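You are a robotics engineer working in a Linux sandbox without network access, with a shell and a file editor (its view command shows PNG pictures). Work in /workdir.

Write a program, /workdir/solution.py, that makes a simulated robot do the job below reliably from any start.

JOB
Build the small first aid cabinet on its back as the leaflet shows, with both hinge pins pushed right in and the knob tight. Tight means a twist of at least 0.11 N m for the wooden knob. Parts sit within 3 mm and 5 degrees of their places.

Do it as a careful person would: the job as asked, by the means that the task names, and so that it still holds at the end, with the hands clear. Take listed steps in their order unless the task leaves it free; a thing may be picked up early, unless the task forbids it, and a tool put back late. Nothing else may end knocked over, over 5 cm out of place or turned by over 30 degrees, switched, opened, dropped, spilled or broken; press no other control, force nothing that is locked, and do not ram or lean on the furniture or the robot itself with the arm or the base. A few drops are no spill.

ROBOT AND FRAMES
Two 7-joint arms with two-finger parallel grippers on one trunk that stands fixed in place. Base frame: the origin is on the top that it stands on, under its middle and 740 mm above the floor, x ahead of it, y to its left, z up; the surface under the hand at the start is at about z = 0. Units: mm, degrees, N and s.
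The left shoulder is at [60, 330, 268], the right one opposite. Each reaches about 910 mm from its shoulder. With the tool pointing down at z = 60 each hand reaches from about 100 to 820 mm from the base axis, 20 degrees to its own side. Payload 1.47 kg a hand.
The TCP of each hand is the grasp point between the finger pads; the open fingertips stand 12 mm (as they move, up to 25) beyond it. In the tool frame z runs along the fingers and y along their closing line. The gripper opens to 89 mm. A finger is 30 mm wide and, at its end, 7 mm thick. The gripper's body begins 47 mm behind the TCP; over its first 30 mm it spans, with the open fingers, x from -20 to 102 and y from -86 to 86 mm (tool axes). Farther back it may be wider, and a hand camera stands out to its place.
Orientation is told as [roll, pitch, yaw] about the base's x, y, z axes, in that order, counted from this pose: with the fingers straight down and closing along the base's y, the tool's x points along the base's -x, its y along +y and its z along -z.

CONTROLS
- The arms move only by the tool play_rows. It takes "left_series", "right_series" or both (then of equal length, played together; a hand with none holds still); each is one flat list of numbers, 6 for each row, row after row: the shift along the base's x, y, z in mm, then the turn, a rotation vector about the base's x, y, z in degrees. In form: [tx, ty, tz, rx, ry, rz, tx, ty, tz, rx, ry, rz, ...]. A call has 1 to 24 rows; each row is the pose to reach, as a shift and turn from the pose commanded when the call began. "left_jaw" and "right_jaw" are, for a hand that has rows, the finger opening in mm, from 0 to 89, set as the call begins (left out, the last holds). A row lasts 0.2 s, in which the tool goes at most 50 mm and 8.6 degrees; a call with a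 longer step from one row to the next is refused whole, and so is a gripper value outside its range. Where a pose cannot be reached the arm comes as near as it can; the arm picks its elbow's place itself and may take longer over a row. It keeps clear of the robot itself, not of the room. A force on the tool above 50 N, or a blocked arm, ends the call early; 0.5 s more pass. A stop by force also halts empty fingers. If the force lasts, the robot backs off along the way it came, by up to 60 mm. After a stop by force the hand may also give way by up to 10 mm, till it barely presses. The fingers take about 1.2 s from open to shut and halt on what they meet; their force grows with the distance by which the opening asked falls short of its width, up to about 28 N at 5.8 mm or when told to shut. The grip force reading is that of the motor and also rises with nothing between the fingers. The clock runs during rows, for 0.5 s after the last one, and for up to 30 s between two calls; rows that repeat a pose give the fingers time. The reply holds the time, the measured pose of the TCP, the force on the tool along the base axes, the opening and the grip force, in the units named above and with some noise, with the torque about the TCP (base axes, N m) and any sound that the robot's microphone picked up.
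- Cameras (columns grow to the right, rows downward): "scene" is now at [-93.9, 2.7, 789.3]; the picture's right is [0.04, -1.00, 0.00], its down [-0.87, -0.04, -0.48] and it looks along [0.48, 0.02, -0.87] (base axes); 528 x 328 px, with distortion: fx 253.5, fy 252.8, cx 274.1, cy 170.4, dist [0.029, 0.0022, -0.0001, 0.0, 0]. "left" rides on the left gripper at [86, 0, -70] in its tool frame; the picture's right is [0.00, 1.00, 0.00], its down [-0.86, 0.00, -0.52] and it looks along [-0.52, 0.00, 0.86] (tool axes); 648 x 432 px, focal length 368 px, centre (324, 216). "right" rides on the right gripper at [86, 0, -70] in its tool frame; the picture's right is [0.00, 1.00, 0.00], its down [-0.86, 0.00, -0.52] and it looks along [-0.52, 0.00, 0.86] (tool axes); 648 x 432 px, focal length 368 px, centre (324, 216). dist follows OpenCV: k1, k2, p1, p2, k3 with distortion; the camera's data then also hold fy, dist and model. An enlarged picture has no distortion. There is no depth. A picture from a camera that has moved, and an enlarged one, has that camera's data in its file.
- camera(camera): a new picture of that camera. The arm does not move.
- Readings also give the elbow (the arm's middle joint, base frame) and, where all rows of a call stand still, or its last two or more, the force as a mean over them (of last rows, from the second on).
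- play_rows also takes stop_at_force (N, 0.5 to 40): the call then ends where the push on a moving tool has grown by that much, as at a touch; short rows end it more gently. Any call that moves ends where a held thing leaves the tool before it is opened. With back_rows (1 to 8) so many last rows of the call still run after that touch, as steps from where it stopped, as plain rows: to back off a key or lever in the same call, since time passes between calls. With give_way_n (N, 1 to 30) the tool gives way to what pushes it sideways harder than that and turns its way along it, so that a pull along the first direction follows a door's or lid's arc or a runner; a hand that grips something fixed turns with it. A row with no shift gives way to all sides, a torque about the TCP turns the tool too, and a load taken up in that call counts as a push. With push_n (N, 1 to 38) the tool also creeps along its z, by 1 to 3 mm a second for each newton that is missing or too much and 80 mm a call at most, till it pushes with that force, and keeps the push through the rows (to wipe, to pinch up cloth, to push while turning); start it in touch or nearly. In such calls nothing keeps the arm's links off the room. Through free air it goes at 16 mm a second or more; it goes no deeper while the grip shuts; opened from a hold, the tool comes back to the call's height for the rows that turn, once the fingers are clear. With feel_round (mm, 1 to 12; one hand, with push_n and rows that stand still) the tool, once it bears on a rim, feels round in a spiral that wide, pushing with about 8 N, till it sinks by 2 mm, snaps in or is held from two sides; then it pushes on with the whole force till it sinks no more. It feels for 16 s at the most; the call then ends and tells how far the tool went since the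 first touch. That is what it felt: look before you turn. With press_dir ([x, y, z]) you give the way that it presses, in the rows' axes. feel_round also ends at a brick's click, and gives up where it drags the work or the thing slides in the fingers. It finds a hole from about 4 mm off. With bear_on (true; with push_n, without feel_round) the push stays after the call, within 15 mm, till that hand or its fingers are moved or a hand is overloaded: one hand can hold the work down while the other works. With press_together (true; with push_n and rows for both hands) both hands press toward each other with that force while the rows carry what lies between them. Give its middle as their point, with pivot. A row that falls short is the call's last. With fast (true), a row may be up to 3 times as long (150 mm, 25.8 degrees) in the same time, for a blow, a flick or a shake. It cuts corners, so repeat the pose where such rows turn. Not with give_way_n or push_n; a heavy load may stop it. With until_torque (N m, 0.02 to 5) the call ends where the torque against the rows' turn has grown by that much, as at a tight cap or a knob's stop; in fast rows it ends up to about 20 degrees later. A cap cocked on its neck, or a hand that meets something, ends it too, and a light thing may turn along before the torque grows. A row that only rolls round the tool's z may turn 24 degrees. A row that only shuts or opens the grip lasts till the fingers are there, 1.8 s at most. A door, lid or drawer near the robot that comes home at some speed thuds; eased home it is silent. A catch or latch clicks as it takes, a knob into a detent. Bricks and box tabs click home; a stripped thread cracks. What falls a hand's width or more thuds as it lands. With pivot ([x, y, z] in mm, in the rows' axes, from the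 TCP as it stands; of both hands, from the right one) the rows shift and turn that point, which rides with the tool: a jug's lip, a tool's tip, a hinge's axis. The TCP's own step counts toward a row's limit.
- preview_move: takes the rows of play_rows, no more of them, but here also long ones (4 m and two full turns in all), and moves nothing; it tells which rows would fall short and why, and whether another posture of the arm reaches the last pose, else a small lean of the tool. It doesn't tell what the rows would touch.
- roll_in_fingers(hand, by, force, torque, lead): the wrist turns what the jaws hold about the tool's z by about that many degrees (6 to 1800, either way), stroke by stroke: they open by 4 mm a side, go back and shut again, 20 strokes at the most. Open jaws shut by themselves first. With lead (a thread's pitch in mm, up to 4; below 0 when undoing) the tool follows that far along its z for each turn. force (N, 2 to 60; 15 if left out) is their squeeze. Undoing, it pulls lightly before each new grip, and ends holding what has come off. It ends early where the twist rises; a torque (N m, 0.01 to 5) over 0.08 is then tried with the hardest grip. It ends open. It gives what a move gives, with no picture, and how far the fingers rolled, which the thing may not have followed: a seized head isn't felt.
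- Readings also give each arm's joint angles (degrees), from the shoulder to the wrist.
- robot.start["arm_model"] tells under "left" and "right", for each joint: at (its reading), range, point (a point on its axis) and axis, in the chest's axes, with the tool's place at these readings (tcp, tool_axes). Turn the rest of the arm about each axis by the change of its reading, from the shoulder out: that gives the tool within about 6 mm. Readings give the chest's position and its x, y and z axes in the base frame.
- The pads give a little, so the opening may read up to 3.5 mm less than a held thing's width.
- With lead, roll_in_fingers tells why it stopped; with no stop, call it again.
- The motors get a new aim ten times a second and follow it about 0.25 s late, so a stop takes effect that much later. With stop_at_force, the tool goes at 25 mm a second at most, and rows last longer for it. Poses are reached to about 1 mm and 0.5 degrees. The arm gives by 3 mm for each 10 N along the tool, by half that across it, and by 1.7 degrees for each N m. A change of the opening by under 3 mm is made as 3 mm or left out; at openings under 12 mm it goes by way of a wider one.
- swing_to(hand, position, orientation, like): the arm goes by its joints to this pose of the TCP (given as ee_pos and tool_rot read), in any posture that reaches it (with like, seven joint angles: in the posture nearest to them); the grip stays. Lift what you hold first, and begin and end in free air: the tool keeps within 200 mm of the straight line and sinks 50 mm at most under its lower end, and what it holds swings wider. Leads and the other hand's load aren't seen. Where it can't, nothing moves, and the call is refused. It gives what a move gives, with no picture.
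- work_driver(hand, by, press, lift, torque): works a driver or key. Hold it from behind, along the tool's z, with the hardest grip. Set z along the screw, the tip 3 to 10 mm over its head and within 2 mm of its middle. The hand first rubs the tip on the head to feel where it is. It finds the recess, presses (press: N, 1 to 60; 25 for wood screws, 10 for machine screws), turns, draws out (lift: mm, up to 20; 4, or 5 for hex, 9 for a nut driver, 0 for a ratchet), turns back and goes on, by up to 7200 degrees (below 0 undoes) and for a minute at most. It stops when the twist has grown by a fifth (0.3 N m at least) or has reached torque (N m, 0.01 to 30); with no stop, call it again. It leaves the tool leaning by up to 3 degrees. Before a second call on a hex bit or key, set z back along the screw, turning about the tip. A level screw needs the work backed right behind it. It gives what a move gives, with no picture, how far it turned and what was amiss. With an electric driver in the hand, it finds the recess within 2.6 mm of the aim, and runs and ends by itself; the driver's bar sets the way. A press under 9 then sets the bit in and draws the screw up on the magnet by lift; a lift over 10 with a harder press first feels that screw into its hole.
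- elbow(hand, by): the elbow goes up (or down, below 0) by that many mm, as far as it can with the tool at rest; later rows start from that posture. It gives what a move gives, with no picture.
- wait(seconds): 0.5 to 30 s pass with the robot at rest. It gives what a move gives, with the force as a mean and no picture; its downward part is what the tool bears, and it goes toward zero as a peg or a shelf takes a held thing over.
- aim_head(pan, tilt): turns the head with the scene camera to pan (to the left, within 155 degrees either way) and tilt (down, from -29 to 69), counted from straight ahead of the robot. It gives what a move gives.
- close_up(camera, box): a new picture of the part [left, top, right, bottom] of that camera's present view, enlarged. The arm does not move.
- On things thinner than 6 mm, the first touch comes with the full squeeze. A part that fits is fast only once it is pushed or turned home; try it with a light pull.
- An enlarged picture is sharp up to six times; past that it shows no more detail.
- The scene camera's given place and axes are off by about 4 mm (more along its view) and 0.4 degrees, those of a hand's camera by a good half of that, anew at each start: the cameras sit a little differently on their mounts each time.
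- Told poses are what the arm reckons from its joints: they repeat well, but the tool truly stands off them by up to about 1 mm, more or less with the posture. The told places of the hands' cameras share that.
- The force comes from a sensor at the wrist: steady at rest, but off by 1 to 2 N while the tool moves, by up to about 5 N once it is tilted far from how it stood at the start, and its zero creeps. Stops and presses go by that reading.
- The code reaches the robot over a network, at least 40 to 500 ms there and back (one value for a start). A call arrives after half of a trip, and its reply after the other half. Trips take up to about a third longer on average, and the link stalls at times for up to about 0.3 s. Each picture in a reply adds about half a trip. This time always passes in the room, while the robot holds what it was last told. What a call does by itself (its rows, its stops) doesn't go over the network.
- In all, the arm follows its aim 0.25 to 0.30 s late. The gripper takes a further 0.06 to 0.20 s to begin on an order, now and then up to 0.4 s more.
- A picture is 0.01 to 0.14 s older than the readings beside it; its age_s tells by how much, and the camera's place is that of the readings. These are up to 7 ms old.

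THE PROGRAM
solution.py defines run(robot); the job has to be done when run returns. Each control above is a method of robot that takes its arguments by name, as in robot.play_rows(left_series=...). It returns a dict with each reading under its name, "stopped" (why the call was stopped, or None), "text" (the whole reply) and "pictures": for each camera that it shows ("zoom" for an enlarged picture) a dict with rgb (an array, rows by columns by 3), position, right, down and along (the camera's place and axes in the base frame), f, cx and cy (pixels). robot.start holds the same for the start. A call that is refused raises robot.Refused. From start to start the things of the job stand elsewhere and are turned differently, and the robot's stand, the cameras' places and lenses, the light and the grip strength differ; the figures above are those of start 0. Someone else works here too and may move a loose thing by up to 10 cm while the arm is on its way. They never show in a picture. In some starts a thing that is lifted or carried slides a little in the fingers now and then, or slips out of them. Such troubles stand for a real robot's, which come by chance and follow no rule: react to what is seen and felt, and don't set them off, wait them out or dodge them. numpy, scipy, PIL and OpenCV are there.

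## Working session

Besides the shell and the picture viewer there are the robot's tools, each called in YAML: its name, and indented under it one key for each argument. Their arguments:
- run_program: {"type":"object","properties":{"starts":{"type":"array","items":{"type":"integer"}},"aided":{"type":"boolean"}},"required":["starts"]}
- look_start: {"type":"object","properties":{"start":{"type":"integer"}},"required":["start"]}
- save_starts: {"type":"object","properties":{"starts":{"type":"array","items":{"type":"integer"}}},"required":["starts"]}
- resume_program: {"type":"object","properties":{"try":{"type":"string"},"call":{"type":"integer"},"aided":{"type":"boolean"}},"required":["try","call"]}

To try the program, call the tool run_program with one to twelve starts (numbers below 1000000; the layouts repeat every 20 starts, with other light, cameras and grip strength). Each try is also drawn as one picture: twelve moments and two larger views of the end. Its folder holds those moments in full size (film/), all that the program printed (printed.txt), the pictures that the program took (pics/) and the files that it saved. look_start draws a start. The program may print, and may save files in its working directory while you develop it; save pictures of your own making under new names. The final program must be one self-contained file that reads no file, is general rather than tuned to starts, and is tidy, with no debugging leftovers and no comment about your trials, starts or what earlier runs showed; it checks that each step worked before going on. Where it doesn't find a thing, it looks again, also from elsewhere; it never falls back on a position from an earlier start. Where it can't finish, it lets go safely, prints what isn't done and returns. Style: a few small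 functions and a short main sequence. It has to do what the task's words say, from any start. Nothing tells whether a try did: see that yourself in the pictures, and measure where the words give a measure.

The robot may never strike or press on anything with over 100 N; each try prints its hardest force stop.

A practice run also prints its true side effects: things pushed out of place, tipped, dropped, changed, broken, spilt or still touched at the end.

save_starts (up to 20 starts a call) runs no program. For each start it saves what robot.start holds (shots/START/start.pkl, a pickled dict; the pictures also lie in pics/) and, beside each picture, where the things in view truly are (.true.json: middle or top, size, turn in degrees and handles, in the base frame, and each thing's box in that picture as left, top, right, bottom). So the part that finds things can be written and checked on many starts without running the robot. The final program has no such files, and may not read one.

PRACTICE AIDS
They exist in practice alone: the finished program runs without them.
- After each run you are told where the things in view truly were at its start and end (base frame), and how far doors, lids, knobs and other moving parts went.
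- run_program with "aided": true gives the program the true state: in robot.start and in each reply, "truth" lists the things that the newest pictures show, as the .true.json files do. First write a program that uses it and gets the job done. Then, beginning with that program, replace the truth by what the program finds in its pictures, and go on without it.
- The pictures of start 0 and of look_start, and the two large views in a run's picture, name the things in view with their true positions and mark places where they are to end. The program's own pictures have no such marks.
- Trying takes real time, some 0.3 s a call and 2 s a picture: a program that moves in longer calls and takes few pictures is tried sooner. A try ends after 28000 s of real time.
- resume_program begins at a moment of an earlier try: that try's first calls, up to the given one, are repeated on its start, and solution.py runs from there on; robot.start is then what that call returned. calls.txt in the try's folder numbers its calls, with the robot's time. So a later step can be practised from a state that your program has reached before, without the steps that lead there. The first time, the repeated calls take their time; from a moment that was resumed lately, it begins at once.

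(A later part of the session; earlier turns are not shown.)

run_program:
  starts: [15,14,12,18]
  aided: true

```text
start 15: the program ran to its end; ended at 3189 s after 1936 calls; force stops 0; side effects: none; picture: runs/034_start15/film.png
truly, at the start (base frame, mm): cabinet back panel middle [381.0, 24.0, 6.0], turned -92.0 degrees; hinge side middle [299.0, 302.0, 47.0], turned -166.0 degrees; plain side middle [311.0, 253.0, 41.0], turned -166.0 degrees; end board middle [259.0, 467.0, 46.0], turned -76.0 degrees; grooved shelf middle [280.0, 381.0, 42.0], turned -76.0 degrees; end board middle [270.0, 424.0, 46.0], turned -76.0 degrees; grooved shelf middle [290.0, 339.0, 42.0], turned -76.0 degrees; divider middle [318.0, -431.0, 30.0], turned -7.0 degrees; guard rail middle [178.0, 103.0, 6.0], turned 17.0 degrees; guard rail middle [150.0, -81.0, 6.0], turned -9.0 degrees; guard rail middle [242.0, 36.0, 6.0], turned 9.0 degrees; glazed cabinet door middle [360.0, -238.0, 30.0], turned 180.0 degrees; hinge pin middle [224.0, -419.0, 13.0], turned -97.0 degrees; wooden knob middle [538.0, -359.0, 15.0], turned -100.0 degrees; board stand middle [285.0, 360.0, 15.0], turned -76.0 degrees; door rest middle [360.0, -245.0, 9.0], turned 0.0 degrees
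truly, at the end (base frame, mm): cabinet back panel middle [381.0, 25.0, 6.0], turned -92.0 degrees; hinge side middle [291.0, 29.0, 46.0], turned -92.0 degrees; plain side middle [464.0, 22.0, 40.0], turned 88.0 degrees; grooved shelf middle [379.0, -17.0, 41.0], turned 88.0 degrees; end board middle [386.0, 151.0, 45.0], turned -92.0 degrees; grooved shelf middle [383.0, 68.0, 41.0], turned -92.0 degrees; divider middle [381.0, 25.0, 37.0], turned 88.0 degrees; guard rail middle [381.0, 42.0, 72.0], turned 88.0 degrees; guard rail middle [385.0, 125.0, 72.0], turned 88.0 degrees; guard rail middle [378.0, -42.0, 72.0], turned 87.0 degrees; glazed cabinet door middle [373.0, 27.0, 90.0], turned -92.0 degrees; hinge pin middle [267.0, 155.0, 5.0], turned 70.0 degrees; wooden knob middle [538.0, -359.0, 15.0], turned -100.0 degrees; pin block middle [262.0, -423.0, 8.0], turned -97.0 degrees; board stand middle [285.0, 360.0, 15.0], turned -76.0 degrees; red knob middle [305.0, 565.0, 16.0], turned -90.0 degrees
   0.   0. -89.]
1034 TROUBLE the door slipped out of the fingers
1211 HUNT door 127 [ 370.2 -147.4   73.3  -26.7   -1.9 -178.6] [([371.0, -143.0, 76.0], -179.0, 27)]
1303 DROP hinge pin leg 2 0.5 [240.   0.  68.   0.   0.  -0.]
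1304 TROUBLE the hinge pin slipped out of the fingers
1342 HUNT hinge pin 136 [ 376.  -208.8    7.9   -0.    -6.6  -86.6] [([377.0, -197.0, 5.0], -89.0, 42)]
1356 TROUBLE the fingers missed the hinge pin
1408 HUNT hinge pin 144 [ 384.3 -207.3    2.8   -1.1  -17.2  -83.8] [([384.0, -196.0, 5.0], -87.0, 111)]
1490 TROUBLE the hinge pin is not in its place
1519 HUNT hinge pin 162 [ 265.6 -146.3    5.     0.6  -17.3   64.7] [([263.0, -158.0, 5.0], 73.0, 44)]
1610 TROUBLE the hinge pin is not in its place
1660 HUNT hinge pin 183 [ 277.4 -129.3    7.9   -0.1   -3.6  -96.2] [([273.0, -155.0, 5.0], 80.0, 48)]
1743 TROUBLE the hinge pin is not in its place
1774 HUNT hinge pin 201 [ 224.4 -207.6    9.8    0.5    6.5  106.4] [([222.0, -181.0, 5.0], -93.0, 116)]
1860 TROUBLE the hinge pin slipped out of the fingers
1919 HUNT hinge pin 215 [ 281.2 -189.4    5.5   -0.1   -6.1  -54.4] [([275.0, -181.0, 5.0], -55.0, 13)]
2156 HUNT hinge pin 235 [ 220.9 -430.3   13.4    0.1   -7.2  -98. ] [([223.0, -419.0, 13.0], -98.0, 4)]
2285 TROUBLE the hinge pin is not in its place
2340 HUNT hinge pin 260 [281.6 166.4   6.1   0.1  -2.7 154.3] [([267.0, 154.0, 5.0], 70.0, 98)]
2399 TROUBLE no hand can bring the hinge pin from where it lies
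2546 HUNT hinge pin 286 [281.2 166.7   3.3   0.2  -4.9 155. ] [([267.0, 155.0, 5.0], 70.0, 101)]
2598 TROUBLE no hand can bring the hinge pin from where it lies
2755 HUNT hinge pin 313 None [([267.0, 155.0, 5.0], 70.0, 101)]
2874 HUNT hinge pin 334 [285.5 169.4  11.5  -0.3   5.2 168.1] [([267.0, 155.0, 5.0], 70.0, 101)]
2880 TROUBLE no hand can bring the hinge pin from where it lies
2905 HUNT hinge pin 337 [283.5 168.8   7.6   0.    0.  162. ] [([267.0, 155.0, 5.0], 70.0, 101)]
2933 TROUBLE no hand can bring the hinge pin from where it lies
3086 HUNT hinge pin 362 [283.5 169.2   8.    0.    0.  162. ] [([267.0, 155.0, 5.0], 70.0, 101)]
3115 TROUBLE no hand can bring the hinge pin from where it lies
3182 HUNT hinge pin 371 [287.9 169.   25.2   0.5  -6.6 164.7] [([267.0, 155.0, 5.0], 70.0, 101)]
3188 TROUBLE no hand can bring the hinge pin from where it lies
3188 TROUBLE no hand can bring the hinge pin from where it lies
Stopped: no hand can bring the hinge pin from where it lies. Not done: hinge pin, knob.
end 3187.7 372 pics

start 14: the program ran to its end; ended at 2642 s after 1784 calls; force stops 0; side effects: none; picture: runs/034_start14/film.png
truly, at the start (base frame, mm): cabinet back panel middle [367.0, 15.0, 6.0], turned -89.0 degrees; hinge side middle [379.0, 295.0, 47.0], turned 173.0 degrees; plain side middle [373.0, 245.0, 41.0], turned 173.0 degrees; end board middle [398.0, 463.0, 46.0], turned -97.0 degrees; grooved shelf middle [388.0, 376.0, 42.0], turned -97.0 degrees; end board middle [393.0, 420.0, 46.0], turned -97.0 degrees; grooved shelf middle [383.0, 332.0, 42.0], turned -97.0 degrees; divider middle [313.0, -399.0, 30.0], turned 4.0 degrees; guard rail middle [179.0, 126.0, 6.0], turned 13.0 degrees; guard rail middle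 [158.0, -70.0, 6.0], turned 16.0 degrees; guard rail middle [230.0, 29.0, 6.0], turned -4.0 degrees; glazed cabinet door middle [360.0, -238.0, 30.0], turned 180.0 degrees; hinge pin middle [218.0, -406.0, 13.0], turned -86.0 degrees; wooden knob middle [539.0, -319.0, 15.0], turned -88.0 degrees; door rest middle [360.0, -245.0, 9.0], turned 0.0 degrees; board stand middle [385.0, 354.0, 15.0], turned -97.0 degrees
truly, at the end (base frame, mm): cabinet back panel middle [367.0, 16.0, 6.0], turned -89.0 degrees; hinge side middle [277.0, 16.0, 46.0], turned -89.0 degrees; plain side middle [450.0, 18.0, 40.0], turned 91.0 degrees; end board middle [368.0, -109.0, 45.0], turned -89.0 degrees; grooved shelf middle [367.0, -26.0, 41.0], turned 91.0 degrees; end board middle [365.0, 143.0, 45.0], turned -89.0 degrees; grooved shelf middle [366.0, 59.0, 41.0], turned -89.0 degrees; divider middle [366.0, 16.0, 37.0], turned 91.0 degrees; guard rail middle [251.0, 19.0, 6.0], turned -5.0 degrees; guard rail middle [366.0, 117.0, 72.0], turned 91.0 degrees; guard rail middle [240.0, 25.0, 6.0], turned -5.0 degrees; glazed cabinet door middle [360.0, -238.0, 30.0], turned 180.0 degrees; hinge pin middle [173.0, -409.0, 13.0], turned -86.0 degrees; hinge pin middle [218.0, -406.0, 13.0], turned -86.0 degrees; wooden knob middle [539.0, -319.0, 15.0], turned -88.0 degrees; pin block middle [258.0, -403.0, 8.0], turned -86.0 degrees
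640 DROP rail leg 2 0.79 [ -0. -26.  92.   0.   0.   0.]
641 TROUBLE the rail slipped out of the fingers
674 HUNT rail 95 [342.2  15.9  83.2   6.7   0.3  90.9] [([343.0, 15.0, 76.0], 1.0, 0)]
772 DROP rail leg 1 0.93 [  -8. -130.   92.    0.    0. -179.]
773 TROUBLE the rail slipped out of the fingers
806 HUNT rail 103 [246.5  20.1  12.    0.    0.   86. ] [([247.0, 20.0, 6.0], -4.0, 0)]
874 TROUBLE no hand can bring the rail from where it lies
1009 HUNT rail 128 None [([240.0, 25.0, 6.0], -5.0, 0)]
1194 HUNT rail 160 None [([366.0, 117.0, 72.0], 91.0, 0)]
1194 TROUBLE no rail is to be seen
1321 HUNT rail 179 None [([240.0, 25.0, 6.0], -5.0, 0)]
1475 HUNT rail 205 [ 360.6  116.4   87.8    0.     0.  -179.4] [([366.0, 117.0, 72.0], 91.0, 0)]
1488 TROUBLE the rail is not where it was seen
1614 HUNT rail 225 None [([240.0, 25.0, 6.0], -5.0, 0)]
1794 HUNT rail 257 None [([366.0, 117.0, 72.0], 91.0, 0)]
1794 TROUBLE no rail is to be seen
1942 HUNT rail 280 None [([240.0, 25.0, 6.0], -5.0, 0)]
2014 HUNT rail 293 [366.7 115.2  87.6  -6.3   4.5 179.8] [([366.0, 117.0, 72.0], 91.0, 0)]
2035 TROUBLE no hand can bring the rail from where it lies
2176 HUNT rail 315 None [([240.0, 25.0, 6.0], -5.0, 0)]
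2293 HUNT rail 336 [ 368.8  116.1   88.8   -3.6    1.1 -179.7] [([366.0, 117.0, 72.0], 91.0, 0)]
2316 TROUBLE no hand can bring the rail from where it lies
2463 HUNT rail 360 None [([240.0, 25.0, 6.0], -5.0, 0)]
2627 HUNT rail 389 [325.  -26.2  33.5  -2.8   4.2   0.8] [([251.0, 19.0, 6.0], -5.0, 0)]
2632 TROUBLE the rail is not where it was seen
2632 TROUBLE the rail is not where it was seen
Stopped: the rail is not where it was seen. Not done: rail, rail, door, hinge pin, hinge pin, knob.
end 2639.5 391 pics

start 12: the program ran to its end; ended at 1093 s after 630 calls; force stops 0; side effects: none; picture: runs/034_start12/film.png
truly, at the start (base frame, mm): cabinet back panel middle [387.0, 22.0, 6.0], turned -86.0 degrees; hinge side middle [336.0, 304.0, 47.0], turned 170.0 degrees; plain side middle [327.0, 254.0, 41.0], turned 170.0 degrees; end board middle [366.0, 471.0, 46.0], turned -100.0 degrees; grooved shelf middle [350.0, 384.0, 42.0], turned -100.0 degrees; end board middle [358.0, 427.0, 46.0], turned -100.0 degrees; grooved shelf middle [343.0, 341.0, 42.0], turned -100.0 degrees; divider middle [344.0, -404.0, 30.0], turned 14.0 degrees; guard rail middle [165.0, 119.0, 6.0], turned -30.0 degrees; guard rail middle [197.0, -58.0, 6.0], turned 0.0 degrees; guard rail middle [239.0, 48.0, 6.0], turned -4.0 degrees; glazed cabinet door middle [360.0, -238.0, 30.0], turned 180.0 degrees; hinge pin middle [209.0, -438.0, 13.0], turned -76.0 degrees; hinge pin middle [252.0, -427.0, 13.0], turned -76.0 degrees; wooden knob middle [443.0, -435.0, 15.0], turned -120.0 degrees; board stand middle [346.0, 362.0, 15.0], turned -100.0 degrees
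truly, at the end (base frame, mm): cabinet back panel middle [387.0, 23.0, 6.0], turned -87.0 degrees; hinge side middle [297.0, 19.0, 46.0], turned -87.0 degrees; plain side middle [470.0, 29.0, 40.0], turned 93.0 degrees; end board middle [393.0, -102.0, 45.0], turned -87.0 degrees; grooved shelf middle [388.0, -19.0, 41.0], turned 93.0 degrees; end board middle [379.0, 149.0, 45.0], turned -87.0 degrees; grooved shelf middle [383.0, 66.0, 41.0], turned -87.0 degrees; divider middle [386.0, 24.0, 37.0], turned 93.0 degrees; guard rail middle [384.0, 123.0, 45.0], turned 93.0 degrees; guard rail middle [181.0, -60.0, 6.0], turned 11.0 degrees; guard rail middle [173.0, 49.0, 6.0], turned 11.0 degrees; glazed cabinet door middle [360.0, -238.0, 30.0], turned 180.0 degrees; hinge pin middle [209.0, -438.0, 13.0], turned -76.0 degrees; hinge pin middle [252.0, -427.0, 13.0], turned -76.0 degrees; wooden knob middle [443.0, -435.0, 15.0], turned -120.0 degrees; pin block middle [291.0, -418.0, 8.0], turned -76.0 degrees
744 DROP rail leg 0 0.65 [-109. -215.   60.    0.   -0.  -33.]
745 TROUBLE the rail slipped out of the fingers
776 HUNT rail 95 [206.1 188.3  13.7   5.9  -1.   60.5] [([205.0, 188.0, 6.0], -29.0, 0)]
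844 TROUBLE the rail is not in its place
890 HUNT rail 105 [ 384.6  123.6   50.5   -5.2   16.7 -176.6] [([384.0, 123.0, 45.0], 93.0, 20)]
894 TROUBLE no hand can bring the rail from where it lies
917 HUNT rail 108 [ 383.9  123.6   50.5   -5.1   18.  -176.7] [([384.0, 123.0, 45.0], 93.0, 20)]
922 TROUBLE no hand can bring the rail from where it lies
945 HUNT rail 111 [239.4  46.9  13.2  12.2  -0.8  86. ] [([239.0, 48.0, 6.0], -4.0, 0)]
967 TROUBLE no hand can bring the rail from where it lies
1001 HUNT rail 116 [ 383.9  123.6   49.8   -4.9   17.6 -176.1] [([384.0, 123.0, 45.0], 93.0, 20)]
1006 TROUBLE no hand can bring the rail from where it lies
1028 HUNT rail 119 [222.3  48.7  14.1 -11.1   2.4 -95.4] [([222.0, 50.0, 6.0], -5.0, 0)]
1049 TROUBLE no hand can bring the rail from where it lies
1085 HUNT rail 124 [386.5 124.3  50.3  15.  -14.    4.9] [([384.0, 123.0, 45.0], 93.0, 20)]
1089 TROUBLE no hand can bring the rail from where it lies
1089 TROUBLE no hand can bring the rail from where it lies
Stopped: no hand can bring the rail from where it lies. Not done: rail, rail, rail, door, hinge pin, hinge pin, knob.
end 1089.3 125 pics

start 18: the program ran to its end; ended at 1633 s after 936 calls; force stops 0; side effects: none; picture: runs/034_start18/film.png
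truly, at the start (base frame, mm): cabinet back panel middle [379.0, 19.0, 6.0], turned -94.0 degrees; hinge side middle [380.0, 281.0, 47.0], turned 163.0 degrees; plain side middle [364.0, 233.0, 41.0], turned 163.0 degrees; end board middle [430.0, 442.0, 46.0], turned -107.0 degrees; grooved shelf middle [404.0, 359.0, 42.0], turned -107.0 degrees; end board middle [417.0, 400.0, 46.0], turned -107.0 degrees; grooved shelf middle [391.0, 317.0, 42.0], turned -107.0 degrees; divider middle [321.0, -445.0, 30.0], turned -21.0 degrees; guard rail middle [162.0, 142.0, 6.0], turned 19.0 degrees; guard rail middle [170.0, -32.0, 6.0], turned 21.0 degrees; guard rail middle [245.0, 36.0, 6.0], turned 0.0 degrees; glazed cabinet door middle [360.0, -238.0, 30.0], turned 180.0 degrees; hinge pin middle [190.0, -396.0, 13.0], turned -111.0 degrees; hinge pin middle [232.0, -412.0, 13.0], turned -111.0 degrees; wooden knob middle [503.0, -407.0, 15.0], turned -52.0 degrees; leaflet middle [619.0, -20.0, 133.0], turned -90.0 degrees
truly, at the end (base frame, mm): cabinet back panel middle [379.0, 22.0, 6.0], turned -94.0 degrees; hinge side middle [289.0, 28.0, 46.0], turned -94.0 degrees; plain side middle [462.0, 17.0, 40.0], turned 86.0 degrees; end board middle [370.0, -104.0, 45.0], turned -93.0 degrees; grooved shelf middle [376.0, -20.0, 41.0], turned 86.0 degrees; end board middle [387.0, 148.0, 45.0], turned -93.0 degrees; grooved shelf middle [381.0, 64.0, 41.0], turned -93.0 degrees; divider middle [378.0, 22.0, 37.0], turned 86.0 degrees; guard rail middle [385.0, 122.0, 72.0], turned 87.0 degrees; guard rail middle [380.0, 38.0, 72.0], turned -94.0 degrees; guard rail middle [381.0, -46.0, 51.0], turned 176.0 degrees; glazed cabinet door middle [360.0, -238.0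, 30.0], turned 180.0 degrees; hinge pin middle [190.0, -396.0, 13.0], turned -110.0 degrees; hinge pin middle [232.0, -412.0, 13.0], turned -110.0 degrees; wooden knob middle [503.0, -407.0, 15.0], turned -52.0 degrees; pin block middle [269.0, -426.0, 8.0], turned -110.0 degrees
756 DROP rail leg 1 0.45 [  37. -169.   92.    0.    0.   13.]
757 TROUBLE the rail slipped out of the fingers
790 HUNT rail 97 [210.2  -3.5  11.6  -5.6   0.2 -80.3] [([210.0, -4.0, 6.0], 10.0, 0)]
876 TROUBLE no hand can bring the rail from where it lies
927 TROUBLE no hand can bring the rail from where it lies
989 DROP rail leg 3 0.92 [  0.   0.  92.   0.   0. -97.]
990 TROUBLE the rail slipped out of the fingers
1023 HUNT rail 111 [380.5  22.7  88.4   0.    0.  169.9] [([381.0, 22.0, 84.0], 80.0, 0)]
1045 TROUBLE no hand can bring the rail from where it lies
1136 HUNT rail 125 [372.7 -20.6  81.6   7.8  -5.6 179. ] [([374.0, -23.0, 83.0], 86.0, 43)]
1193 TROUBLE the rail is not in its place
1339 HUNT rail 149 [373.3 -44.9  83.7  -2.1   4.3  -3.9] [([381.0, -46.0, 51.0], 176.0, 90)]
1354 TROUBLE the rail is not where it was seen
1469 HUNT rail 167 [383.  -45.8  51.   -0.4 -18.5  -3.5] [([381.0, -46.0, 51.0], 176.0, 90)]
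1474 TROUBLE no hand can bring the rail from where it lies
1627 HUNT rail 189 [373.4 -45.2  62.9   5.2  17.6 176.2] [([381.0, -46.0, 51.0], 176.0, 90)]
1632 TROUBLE no hand can bring the rail from where it lies
1632 TROUBLE no hand can bring the rail from where it lies
Stopped: no hand can bring the rail from where it lies. Not done: rail, door, hinge pin, hinge pin, knob.
end 1631.7 190 pics
```

```bash
cd /workdir/dev; ls; wc -l p0_head.py p1_shapes.py p2_vision.py p3_hands.py p4_job.py; cat p0_head.py p1_shapes.py
```

```text
bias.py
devtools.py
drop.py
ed.py
fc.py
fz.py
h1.py
ih.py
kin.py
lg
mk.sh
mont.py
off.py
old
p0_head.py
p1_shapes.py
p2_vision.py
p3_hands.py
p4_job.py
pk.py
rv.py
s0.py
s1.py
sg.py
spread.py
stop_door.py
tilt.py
tr.py
v.py
x1.py
x2.py
x3.py
x4.py
z1.py
z2.py
   70 p0_head.py
  121 p1_shapes.py
  159 p2_vision.py
  159 p3_hands.py
  508 p4_job.py
 1017 total
"""Builds the first aid cabinet of the leaflet, lying on its back.

Every part is found by fitting its outline to pictures of the hand cameras. A pose is a 4 x 4
matrix in mm. A part's origin is the middle of its top face, with x along its length and z up.
"""
import itertools
from contextlib import suppress
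from dataclasses import dataclass

import cv2
import numpy as np
from scipy.spatial.transform import Rotation


class Trouble(Exception):
    """A step did not work."""


class Blocked(Trouble):
    """A hand did not get where it was sent."""


# ---------------------------------------------------------------- poses

def pose(x=0.0, y=0.0, z=0.0, yaw=0.0, pitch=0.0, roll=0.0):
    T = np.eye(4)
    T[:3, :3] = Rotation.from_euler("xyz", [roll, pitch, yaw], degrees=True).as_matrix()
    T[:3, 3] = x, y, z
    return T


def nudge(step):
    """The pose for a shift and a rotation vector in degrees."""
    T = pose(*step[:3])
    T[:3, :3] = Rotation.from_rotvec(step[3:], degrees=True).as_matrix()
    return T


def as_step(T):
    return np.r_[T[:3, 3], Rotation.from_matrix(T[:3, :3]).as_rotvec(degrees=True)]


def inv(T):
    return np.linalg.inv(T)


def apply(T, points):
    return np.asarray(points, float) @ T[:3, :3].T + T[:3, 3]


def yaw_of(T):
    return np.degrees(np.arctan2(T[1, 0], T[0, 0]))


def wrap(angle):
    return (angle + 180) % 360 - 180


def level(T):
    return pose(*T[:3, 3], yaw_of(T))


def distance(T, point):
    """How far a pose is from a point, seen from above."""
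    return np.linalg.norm(T[:2, 3] - point[:2])


def unit(v):
    return v / np.maximum(np.linalg.norm(v, axis=-1, keepdims=True), 1e-9)


# ---------------------------------------------------------------- shapes of the parts

# Weights of red, green and blue under which a material is brighter than what is around it.
PALE, RED, GREEN = (0.5, 0.5, 0), (1.5, -1.5, 0), (-0.5, 1, 0)
BRASS, STEEL, SHINY = (0, 1, -1.5), (-0.7, 0, 1), (1, 0, -0.4)


def edge(a, b, out, tint, gap=4.0):
    """Rows of [point, tangent, outward direction, tint] along a straight edge."""
    a, b = np.array(a, float), np.array(b, float)
    count = max(2, round(np.linalg.norm(b - a) / gap))
    points = a + (b - a) * ((np.arange(count) + 1) / (count + 1))[:, None]
    return np.c_[points, np.tile(np.r_[unit(b - a), out, tint], (count, 1))]


def outline(corners, z=0.0, tint=PALE, gap=4.0):
    """The rim of a level face, anticlockwise round the material."""
    corners = np.c_[corners, np.full(len(corners), z)]
    return np.vstack([edge(a, b, np.cross(unit(b - a), (0, 0, 1)), tint, gap)
                      for a, b in zip(corners, np.roll(corners, -1, 0))])


def rectangle(length, width, x=0.0, y=0.0):
    return [(x + i * length / 2, y + j * width / 2) for i, j in ((-1, -1), (1, -1), (1, 1), (-1, 1))]


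def block(length, width, top, foot, x=0.0, y=0.0):
    return [(x - length / 2, y - width / 2, foot), (x + length / 2, y + width / 2, top)]


class Shape:
    """What shows of a part (fixed edges, and contours that depend on the eye) and what it hides."""

    def __init__(self, edges, blocks, contours=()):
        self.edges = np.vstack([np.zeros((0, 12)), *edges])
        self.blocks, self.contours = np.array(blocks, float), contours

    def seen_from(self, eye):
        return np.vstack([self.edges, *(contour(eye) for contour in self.contours)])


def board(length, thick, height, cuts=(), cut_width=13, cut_depth=5, extra=()):
    """A board on edge, with grooves or notches at the given places in its +y face."""
    corners = rectangle(length, thick)
    for x in sorted(cuts, reverse=True):
        a, b, c, d = rectangle(cut_width, cut_depth, x, (thick - cut_depth) / 2)
        corners[-1:-1] = c, b, a, d
    return Shape([outline(corners, gap=3)], [block(length, thick, 0, -height), *extra])


def turned(profile, tint, frame=np.eye(4)):
    """The contour, for any eye, of a round piece given by (radius, z) from foot to top."""
    profile = np.array(profile, float)
    normals = unit(np.diff(profile, axis=0))[:, ::-1] * (1, -1)
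    angles = np.linspace(0, 2 * np.pi, 36, endpoint=False)
    radial = np.c_[np.cos(angles), np.sin(angles), 0 * angles]

    def contour(eye):
        eye = apply(inv(frame), eye)
        facing = [n[0] * (radial @ eye - r) + n[1] * (eye[2] - z) > 0 for (r, z), n in zip(profile, normals)]
        rows = []
        for i, (r, z) in enumerate(profile[1:-1]):
            n = normals[i] + normals[i + 1]
            rim = np.c_[r * radial + (0, 0, z), np.cross((0, 0, 1), radial), n[0] * radial + (0, 0, n[1]), [tint] * 36]
            rows.append(rim[facing[i] != facing[i + 1]])
        for (r, z), (r2, z2), n in zip(profile, profile[1:], normals):
            cosine = (r * n[0] - n[1] * (eye[2] - z)) / (n[0] * np.hypot(*eye[:2]) + 1e-9)
            for turn in (-1, 1) if abs(cosine) < 1 else ():
                out = pose(yaw=np.degrees(np.arctan2(eye[1], eye[0]) + turn * np.arccos(cosine)))[:3, 0]
                rows.append(edge(r * out + (0, 0, z), r2 * out + (0, 0, z2), out, tint, gap=1.5))
        return carried(frame, np.vstack(rows))
    return contour


def bar(length, width, height, tint):
    """The contour, for any eye above it, of a square bar."""
    rim = outline(rectangle(length, width), tint=tint, gap=3)

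    def contour(eye):
        rows = rim.copy()
        rows[np.sum((eye - rim[:, :3]) * rim[:, 6:9], 1) > 0, 2] -= height
        return rows
    return contour


def carried(T, rows):
    return np.c_[apply(T, rows[:, :3]), rows[:, 3:6] @ T[:3, :3].T, rows[:, 6:9] @ T[:3, :3].T, rows[:, 9:]]


END_X, SHELF_X, RAIL_X, SIDE_Y = (-126, 126), (-42, 42), (-100, -16, 68), 83
GROOVES = END_X + SHELF_X
MORTISES = [rectangle(41, 13, x, y)[::-1] for x in (-85, 85) for y in (-SIDE_Y, SIDE_Y)]

PANEL = Shape([outline(c) for c in [rectangle(280, 190), *MORTISES]], [block(280, 190, 0, -12)])
HINGE_SIDE = board(280, 12, 66, GROOVES + RAIL_X, extra=[block(18, 14, 12, -18, x, -13) for x in (-131, 131)])
PLAIN_SIDE = board(280, 12, 66, GROOVES + tuple(-x for x in RAIL_X))
END_BOARD = board(163, 12, 66)
SHELF = board(163, 12, 58, [0], 10, 4)
DIVIDER = board(79, 9, 50)
RAIL = Shape([], [block(163, 12, 0, -12)], [bar(163, 12, 12, RED)])
CROSS = [apply(pose(yaw=yaw), (x, y, 0))[:2] for yaw in (0, 90, 180, 270) for x, y in ((33, -11), (33, 11), (11, 11))]
DOOR = Shape([outline(rectangle(280, 178)), outline(rectangle(200, 104)[::-1]), outline(CROSS, 12, GREEN),
              *(edge((x + 9 * s, -90, 2), (x + 9 * s, -97, 2), (s, 0, 0), SHINY, 1) for x in (-112.5, 112.5) for s in (-1, 1))],
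             [*(block(280, 37, 0, -12, 0, y) for y in (-70.5, 70.5)), *(block(40, 178, 0, -12, x) for x in (-120, 120)),
              block(66, 22, 12, 0), block(22, 66, 12, 0),
              *(block(18, 36, 2, -12, x, -85) for x in (-112.5, 112.5))])
KNOB = Shape([], [block(21, 21, -4, -14)], [turned([(0, -14), (15, -14), (15, -4), (0, 0)], RED),
                                           turned([(0, -30), (9, -30), (9, -14)], RED)])
PIN = Shape([], [block(14, 8, 4, -4, 7.5)], [turned([(0, 0), (5, 0), (6, 1), (6, 14), (5, 15), (0, 15)], BRASS, pose(pitch=90)),
                                            turned([(0, -39), (1.2, -39), (2.5, -35), (2.5, 0)], STEEL, pose(pitch=90))])


def joined(parts):
    """One shape from (shape, pose) pairs that stand square to each other."""
    edges, blocks = [], []
    for shape, T in parts:
        edges.append(carried(T, shape.edges))
        blocks.extend(np.sort(apply(T, shape.blocks), axis=1))
    return Shape(edges, blocks)
```

```bash
cd /workdir/dev; cat p2_vision.py
```

```text
# ---------------------------------------------------------------- seeing

class Picture:
    """A picture with its camera's pose, and the (pose, blocks) of the fingers in front of it."""

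    def __init__(self, data, camera, screens=()):
        self.rgb = data["rgb"].astype(np.float32)
        self.f, self.centre = data["f"], np.array([data["cx"], data["cy"]]) - 0.5
        self.camera, self.screens = camera, list(screens)

    def project(self, points):
        p = apply(inv(self.camera), points)
        return self.centre + self.f * p[..., :2] / np.maximum(p[..., 2:], 1)

    def colours(self, uv):
        return cv2.remap(self.rgb, uv.astype(np.float32), None, cv2.INTER_LINEAR, borderMode=cv2.BORDER_REPLICATE)

    def shows(self, points, screens=()):
        """Which of the points are in the picture and behind none of the blocks."""
        uv = self.project(points)
        clear = np.all((uv > 3) & (uv < np.array(self.rgb.shape[1::-1]) - 4), axis=1)
        for T, blocks in [*self.screens, *screens]:
            eye = apply(inv(T), self.camera[:3, 3])
            rays = apply(inv(T), points) - eye + 1e-9
            ends = (blocks - eye)[:, :, None] / rays
            enter, leave = ends.min(1).max(2), ends.max(1).min(2)
            clear &= ~np.any((enter < leave) & (leave > 0) & (enter < 1 - 1.5 / np.linalg.norm(rays, axis=1)), axis=0)
        return clear


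def edges_in_view(pic, shape, T, screens):
    rows = shape.seen_from(apply(inv(T), pic.camera[:3, 3]))
    return rows[pic.shows(apply(T, rows[:, :3]), [(T, shape.blocks), *screens])]


def likeness(shape, T, pic, screens=(), pick=np.min):
    """The share of the lengthwise or of the crosswise edges, as picked, that show where the pose has them."""
    rows = edges_in_view(pic, shape, T, screens)
    if not len(rows):
        return 0.0
    across = rows[:, None, :3] + np.array([-2.1, -1.4, -0.7, 0.7, 1.4, 2.1])[:, None] * rows[:, None, 6:9]
    colours = pic.colours(pic.project(apply(T, across)))
    values = np.einsum("nsc,nc->ns", colours, rows[:, 9:])
    step = (values[:, :3].mean(1) - values[:, 3:].mean(1)) / (colours[:, :3].mean((1, 2)) + 40)
    facing = rows[:, 6:8] ** 2
    return pick(np.clip(step / 0.15, 0, 1) @ facing / (facing.sum(0) + 0.5))


def match_edges(pic, shape, T, reach, screens):
    """For the shape's edge points in view: the point, the outward normal in the picture,
    the pixels by which the edge truly lies farther out, and its contrast."""
    rows = edges_in_view(pic, shape, T, screens)
    if not len(rows):
        return np.zeros((0, 3)), np.zeros((0, 2)), np.zeros(0), np.zeros(0)
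    points = apply(T, rows[:, :3])
    uv = pic.project(points)
    along, out = (pic.project(apply(T, rows[:, :3] + rows[:, k:k + 3])) - uv for k in (3, 6))
    normal = unit(along)[:, ::-1] * (1, -1)
    normal *= np.where(np.sum(normal * out, 1) < 0, -1, 1)[:, None]
    width = np.clip(reach * pic.f / np.linalg.norm(points - pic.camera[:3, 3], axis=1), 2, 30)
    steps = np.arange(-width.max() - 4, width.max() + 4, 0.5)
    lines = uv[:, None] + steps[:, None] * normal[:, None]
    colours = sum(pic.colours(lines + k * along[:, None]) for k in (-0.8, -0.4, 0, 0.4, 0.8)) / 5
    drop, light_drop = (-cv2.GaussianBlur(np.gradient(np.einsum("nsc,nc->ns", c, rows[:, 9:]), axis=1), (0, 1), 1.2)
                        for c in (7 * colours, colours ** 2.4))
    peak = (drop[:, 1:-1] >= drop[:, :-2]) & (drop[:, 1:-1] > drop[:, 2:]) & (abs(steps[1:-1]) < width[:, None] + 0.5)
    merit = np.where(peak, drop[:, 1:-1], 0) * np.exp(-0.5 * (steps[1:-1] / width[:, None]) ** 2)
    i, k = np.arange(len(rows)), merit.argmax(1) + 1
    contrast = np.where(merit.max(1) > 0, drop[i, k], 0)
    # A blurred edge is centred where the light, not the pixel value, falls fastest.
    k = np.clip(k, 3, len(steps) - 4)
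    k += np.argmax([light_drop[i, k + j] for j in range(-2, 3)], axis=0) - 2
    before, top, after = (light_drop[i, k + j] for j in (-1, 0, 1))
    offset = steps[k] + 0.25 * np.clip((after - before) / np.maximum(2 * top - before - after, 1e-6), -1, 1)
    return points, normal, offset, contrast


def edge_slopes(pic, points, normal, frame):
    """How each edge point moves along its normal when the frame that carries it is nudged."""
    p = apply(inv(pic.camera), points)
    grad = np.c_[normal, -np.sum(normal * p[:, :2], 1) / p[:, 2]] * pic.f / p[:, 2:]
    grad = grad @ pic.camera[:3, :3].T @ frame[:3, :3]
    return np.c_[grad, np.radians(np.cross(apply(inv(frame), points), grad))]


def edge_weights(offset, contrast, slack):
    return np.clip((contrast - 5) / 25, 0, 1) / (1 + (offset / slack) ** 2) ** 2


def fit(shape, guess, pics, spread, screens=(), reach=4.0):
    """The pose near the guess that suits the pictures best, and its likeness in the worst of them.
    spread is how far the guess may be off along and about its own axes."""
    T, bleed = guess, 0.0
    prior = np.diag(1 / np.r_[spread, 0.1] ** 2)
    for now in np.geomspace(reach, 0.5, 9):
        H, g = prior.copy(), -prior @ np.r_[as_step(inv(guess) @ T), bleed]
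        for pic in pics:
            points, normal, offset, contrast = match_edges(pic, shape, T, now, screens)
            scale = pic.f / np.linalg.norm(points - pic.camera[:3, 3], axis=1)
            J = np.c_[edge_slopes(pic, points, normal, T), np.ones(len(points))]
            w = edge_weights(offset - bleed, contrast, np.maximum(0.8 * now * scale, 0.8))
            H += J.T @ (J * w[:, None])
            g += J.T @ (w * (offset - bleed))
        step = np.linalg.solve(H, g)
        T, bleed = T @ nudge(step[:6]), bleed + step[6]
    return T, min(likeness(shape, T, pic, screens) for pic in pics)


def search(shape, height, pic, count=8, cell=2.0, span=300):
    """Level poses at a given height where a picture shows outlines like the shape's."""
    eye, along = pic.camera[:3, 3], pic.camera[:3, 2]
    middle = eye + along * (height - eye[2]) / along[2]
    steps = np.arange(-span, span, cell)
    grid = middle + np.stack([*np.meshgrid(steps, steps), np.zeros((len(steps),) * 2)], -1)
    colours = pic.colours(pic.project(grid))
    shown = pic.shows(grid.reshape(-1, 3)).reshape(grid.shape[:2])
    rows = shape.seen_from(np.array([0, 0, 400.0]))
    rows = rows[abs(rows[:, 2]) < 5]
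    facing = unit(rows[:, 6:8]) ** 2
    weights = facing @ facing.sum(0) ** -0.7
    answers = {}
    for tint in set(map(tuple, rows[:, 9:])):
        slope = np.stack([cv2.Scharr(colours @ np.float32(tint), -1, *d) / 16 for d in ((1, 0), (0, 1))], -1)
        size = np.linalg.norm(slope, axis=-1)
        for k in range(24):
            answer = np.clip(-unit(slope) @ pose(yaw=15 * k)[:2, 0], 0, 1) ** 6 * size / (size + 20) * shown
            answers[tint, k] = np.pad(cv2.blur(answer.astype(np.float32), (2, 2)), 100)
    best, best_yaw = np.zeros((2, *shown.shape), np.float32)
    for yaw in np.arange(0, 360, np.clip(np.degrees(1.5 * cell / abs(rows[:, 0]).max()), 1.5, 15)):
        total = np.zeros_like(best)
        for row, weight in zip(carried(pose(yaw=yaw), rows), weights):
            j, i = np.round(row[:2] / cell).astype(int) + 100
            answer = answers[tuple(row[9:]), round(np.degrees(np.arctan2(row[7], row[6])) / 15) % 24]
            cv2.scaleAdd(answer[i:i + len(steps), j:j + len(steps)], weight, total, total)
        best_yaw[total > best] = yaw
        best = np.maximum(best, total)
    peaks = np.argwhere(best == cv2.dilate(best, np.ones((13, 13))))
    return [pose(*grid[i, j], best_yaw[i, j]) for i, j in sorted(peaks, key=lambda p: -best[p[0], p[1]])[:count]]


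def fit_mount(shape, guess, pics):
    """The error in the camera's pose that makes its pictures of one level shape agree, and that shape's pose."""
    T, error, told = guess, np.eye(4), [pic.camera for pic in pics]
    prior = np.diag(1 / np.array([20, 20, 0.5, 0.1, 0.1, 5, 3, 3, 3, 0.3, 0.3, 0.3]) ** 2)
    for reach in np.geomspace(8, 1, 10):
        H, g = prior.copy(), -prior @ np.r_[as_step(inv(guess) @ T), as_step(error)]
        for pic in pics:
            points, normal, offset, contrast = match_edges(pic, shape, T, reach, [])
            J = np.c_[edge_slopes(pic, points, normal, T), -edge_slopes(pic, points, normal, pic.camera)]
            w = 0.1 * edge_weights(offset, contrast, reach)
            H += J.T @ (J * w[:, None])
            g += J.T @ (w * offset)
        step = np.linalg.solve(H, g)
        T, error = T @ nudge(step[:6]), error @ nudge(step[6:])
        for pic, camera in zip(pics, told):
            pic.camera = camera @ error
    return error, T
```

```bash
cd /workdir/dev; cat p3_hands.py
```

```text
# ---------------------------------------------------------------- hands

TRAVEL_HEIGHT = 190
EASY_POSTURE = [-22, -33, 0, 136, 0, 79, -112]


def camera_pose(data):
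    T = pose(*data["position"])
    T[:3, :3] = Rotation.from_matrix(np.c_[data["right"], data["down"], data["along"]]).as_matrix()
    return T


def finger_reach(opening):
    """How far the fingertips stand beyond the grasp point."""
    return np.interp(opening, [12, 30, 45, 60, 70, 89], [25.2, 25, 23.8, 21, 18.5, 12])


class Hand:
    """One arm. Its pose has z up along the fingers, y along their closing line, and the camera towards -x."""

    def __init__(self, robot, name):
        self.robot, self.name, self.side = robot, name, 1 if name == "left" else -1
        self.shoulder = np.array([60, 330 * self.side])
        self.reading = robot.start
        self.mount = inv(self.now()) @ camera_pose(robot.start["pictures"][name])
        self.part = self.held = self.way = None  # what it holds, how, and by which way

    def read(self, key):
        return np.array(self.reading[f"{self.name}_{key}"])

    def now(self):
        return pose(*self.read("ee_pos"), *self.read("tool_rot")[::-1])

    def gap(self, goal):
        """The largest of the mm and degrees by which the hand is off a pose."""
        return np.abs(as_step(inv(goal) @ self.now())).max()

    def outward(self, T):
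        """The direction from the shoulder to a pose."""
        return np.degrees(np.arctan2(*(T[:2, 3] - self.shoulder)[::-1]))

    def twist(self, T):
        """How far the wrist is from the middle of its range at a pose; near a half turn, on the side where it is now."""
        bias = 0.1 * self.side * self.read("joint angles")[6]
        return bias + wrap(yaw_of(T) - self.outward(T) - 180 - bias)

    def between(self, start, goal, share):
        """A pose on the straight way to a goal, with the wrist turning within its range."""
        first, last = (self.outward(T) + 180 + self.twist(T) for T in (start, goal))
        lean = pose(yaw=-first) @ start
        tilt = as_step(pose(yaw=-last) @ goal @ inv(lean))[3:]
        T = pose(yaw=first + share * (last - first)) @ nudge(np.r_[0, 0, 0, share * tilt]) @ lean
        T[:3, 3] = start[:3, 3] + share * (goal - start)[:3, 3]
        return T

    def line(self, start, goal, stride, turn=7.0):
        half = as_step(inv(start) @ self.between(start, goal, 0.5))
        count = int(2 * max(np.linalg.norm(half[:3]) / stride, np.linalg.norm(half[3:]) / turn)) + 1
        return [self.between(start, goal, (i + 1) / count) for i in range(count)]

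    def route(self, goal):
        """The corners of a way up, over everything on the table, and down to a goal."""
        return [pose(z=max(TRAVEL_HEIGHT - T[2, 3], 0)) @ T for T in (self.now(), goal)] + [goal]

    def series(self, poses):
        now = self.now()
        rows = [np.r_[(T - now)[:3, 3], as_step(T @ inv(now))[3:]] for T in poses]
        return {f"{self.name}_series": np.round(rows, 2).ravel().tolist()}

    def reaches(self, goal, *further):
        corners = [self.now(), *self.route(goal), *further]
        path = [T for a, b in zip(corners, corners[1:]) for T in self.line(a, b, 200, 60)]
        try:
            return "short" not in self.robot.preview_move(**self.series(path))["text"]
        except self.robot.Refused:
            return False

    def play(self, poses, **options):
        """Goes through the poses, a row each; tells whether that was stopped."""
        self.reading = self.robot.play_rows(**self.series(poses), **options)
        if self.part:
            self.part.last = self.now() @ self.held
            if self.read("grip_width") < self.part.width - 4:
                name, self.part = self.part.name, None
                raise Trouble(f"the {name} slipped out of the fingers")
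        return bool(self.reading["stopped"])

    def move(self, goal, stride=40.0, settle=2):
        """A straight move through free air."""
        path = self.line(self.now(), goal, stride) + [goal] * settle
        for i in range(0, len(path), 22):
            poses = path[i:i + 22]
            if self.play(poses) or self.gap(poses[-1]) > 8:
                raise Blocked(f"the {self.name} hand does not get through")

    def push(self, shift, force, stride=5.0):
        """A slow shift that ends where it meets that force; tells whether it did."""
        goal = pose(*shift) @ self.now()
        stride = max(stride, np.linalg.norm(shift) / 21)
        return self.play(self.line(self.now(), goal, stride) + [goal], stop_at_force=force)

    def peck(self, start, shift, force, stride=1.5):
        """A push from a pose close by. The arm makes no tiny steps, hence the detour."""
        detour = pose(z=4) @ start @ pose(yaw=1.5)
        path = self.line(start, pose(*shift) @ start, stride)
        return self.play([*self.line(self.now(), detour, 40), start, start, *path, path[-1]], stop_at_force=force)

    def shift_load(self, goal, stride=40.0):
        self.move(goal @ inv(self.held), stride)

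    def offset(self, target):
        """Where the load is, along and about the axes of its target."""
        return as_step(inv(target) @ self.now() @ self.held)

    def travel(self, goal):
        for T in self.route(goal):
            if T is goal or self.gap(T) > 2:
                self.move(T, settle=2 * (T is goal))

    def park(self):
        """Goes aside, and there into a posture that leaves all joints room."""
        aside = pose(330, 440 * self.side, 300, 90 * self.side)
        with suppress(Trouble):
            if self.gap(aside) > 5:
                self.travel(aside)
        if self.now()[2, 3] < TRAVEL_HEIGHT - 10:
            raise Trouble(f"the {self.name} hand does not get up")
        if self.gap(aside) > 5 or np.abs(self.read("joint angles") - EASY_POSTURE).max() > 20:
            self.reading = self.robot.swing_to(hand=self.name, position=aside[:3, 3].tolist(),
                                               orientation=[0, 0, 90 * self.side], like=EASY_POSTURE)

    def grip(self, opening):
        self.play([self.now()], **{f"{self.name}_jaw": float(opening)})
        return float(self.read("grip_width"))

    def let_go(self):
        self.part = None
        self.grip(min(self.read("grip_width") + 8, 89))
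        self.move(self.now() @ pose(z=60), stride=20)

    def look(self):
        half = self.read("grip_width") / 2
        fingers = [block(34, 18, 47, -finger_reach(2 * half) - 2, 0, s * (half + 8)) for s in (-1, 1)]
        links = [block(36, 28, 47, 8, 0, s * (half + 13)) for s in (-1, 1)]
        data = self.robot.camera(camera=self.name)["pictures"][self.name]
        return Picture(data, self.now() @ self.mount, [(self.now(), np.array(fingers + links))])

    def light_across_fingers(self, heights):
        """Places along the closing line, and at which of them a new picture shows other than the black finger fronts."""
        across, pic = np.arange(-14, 14, 0.05), self.look()
        red = pic.colours(pic.project(apply(self.now(), [[(-15, y, z) for y in across] for z in heights])))[..., 0]
        return across, red > 1.5 * np.percentile(red, 10) + 11

    def viewpoint(self, target, away, yaw, tilt=10.0):
        """The pose from which the camera looks at a point, tilt degrees forward of straight down."""
        T = pose(yaw=yaw * self.side, pitch=31 - tilt)
        T[:3, 3] = target - apply(T @ self.mount, (0, 0, away))
        return T
```

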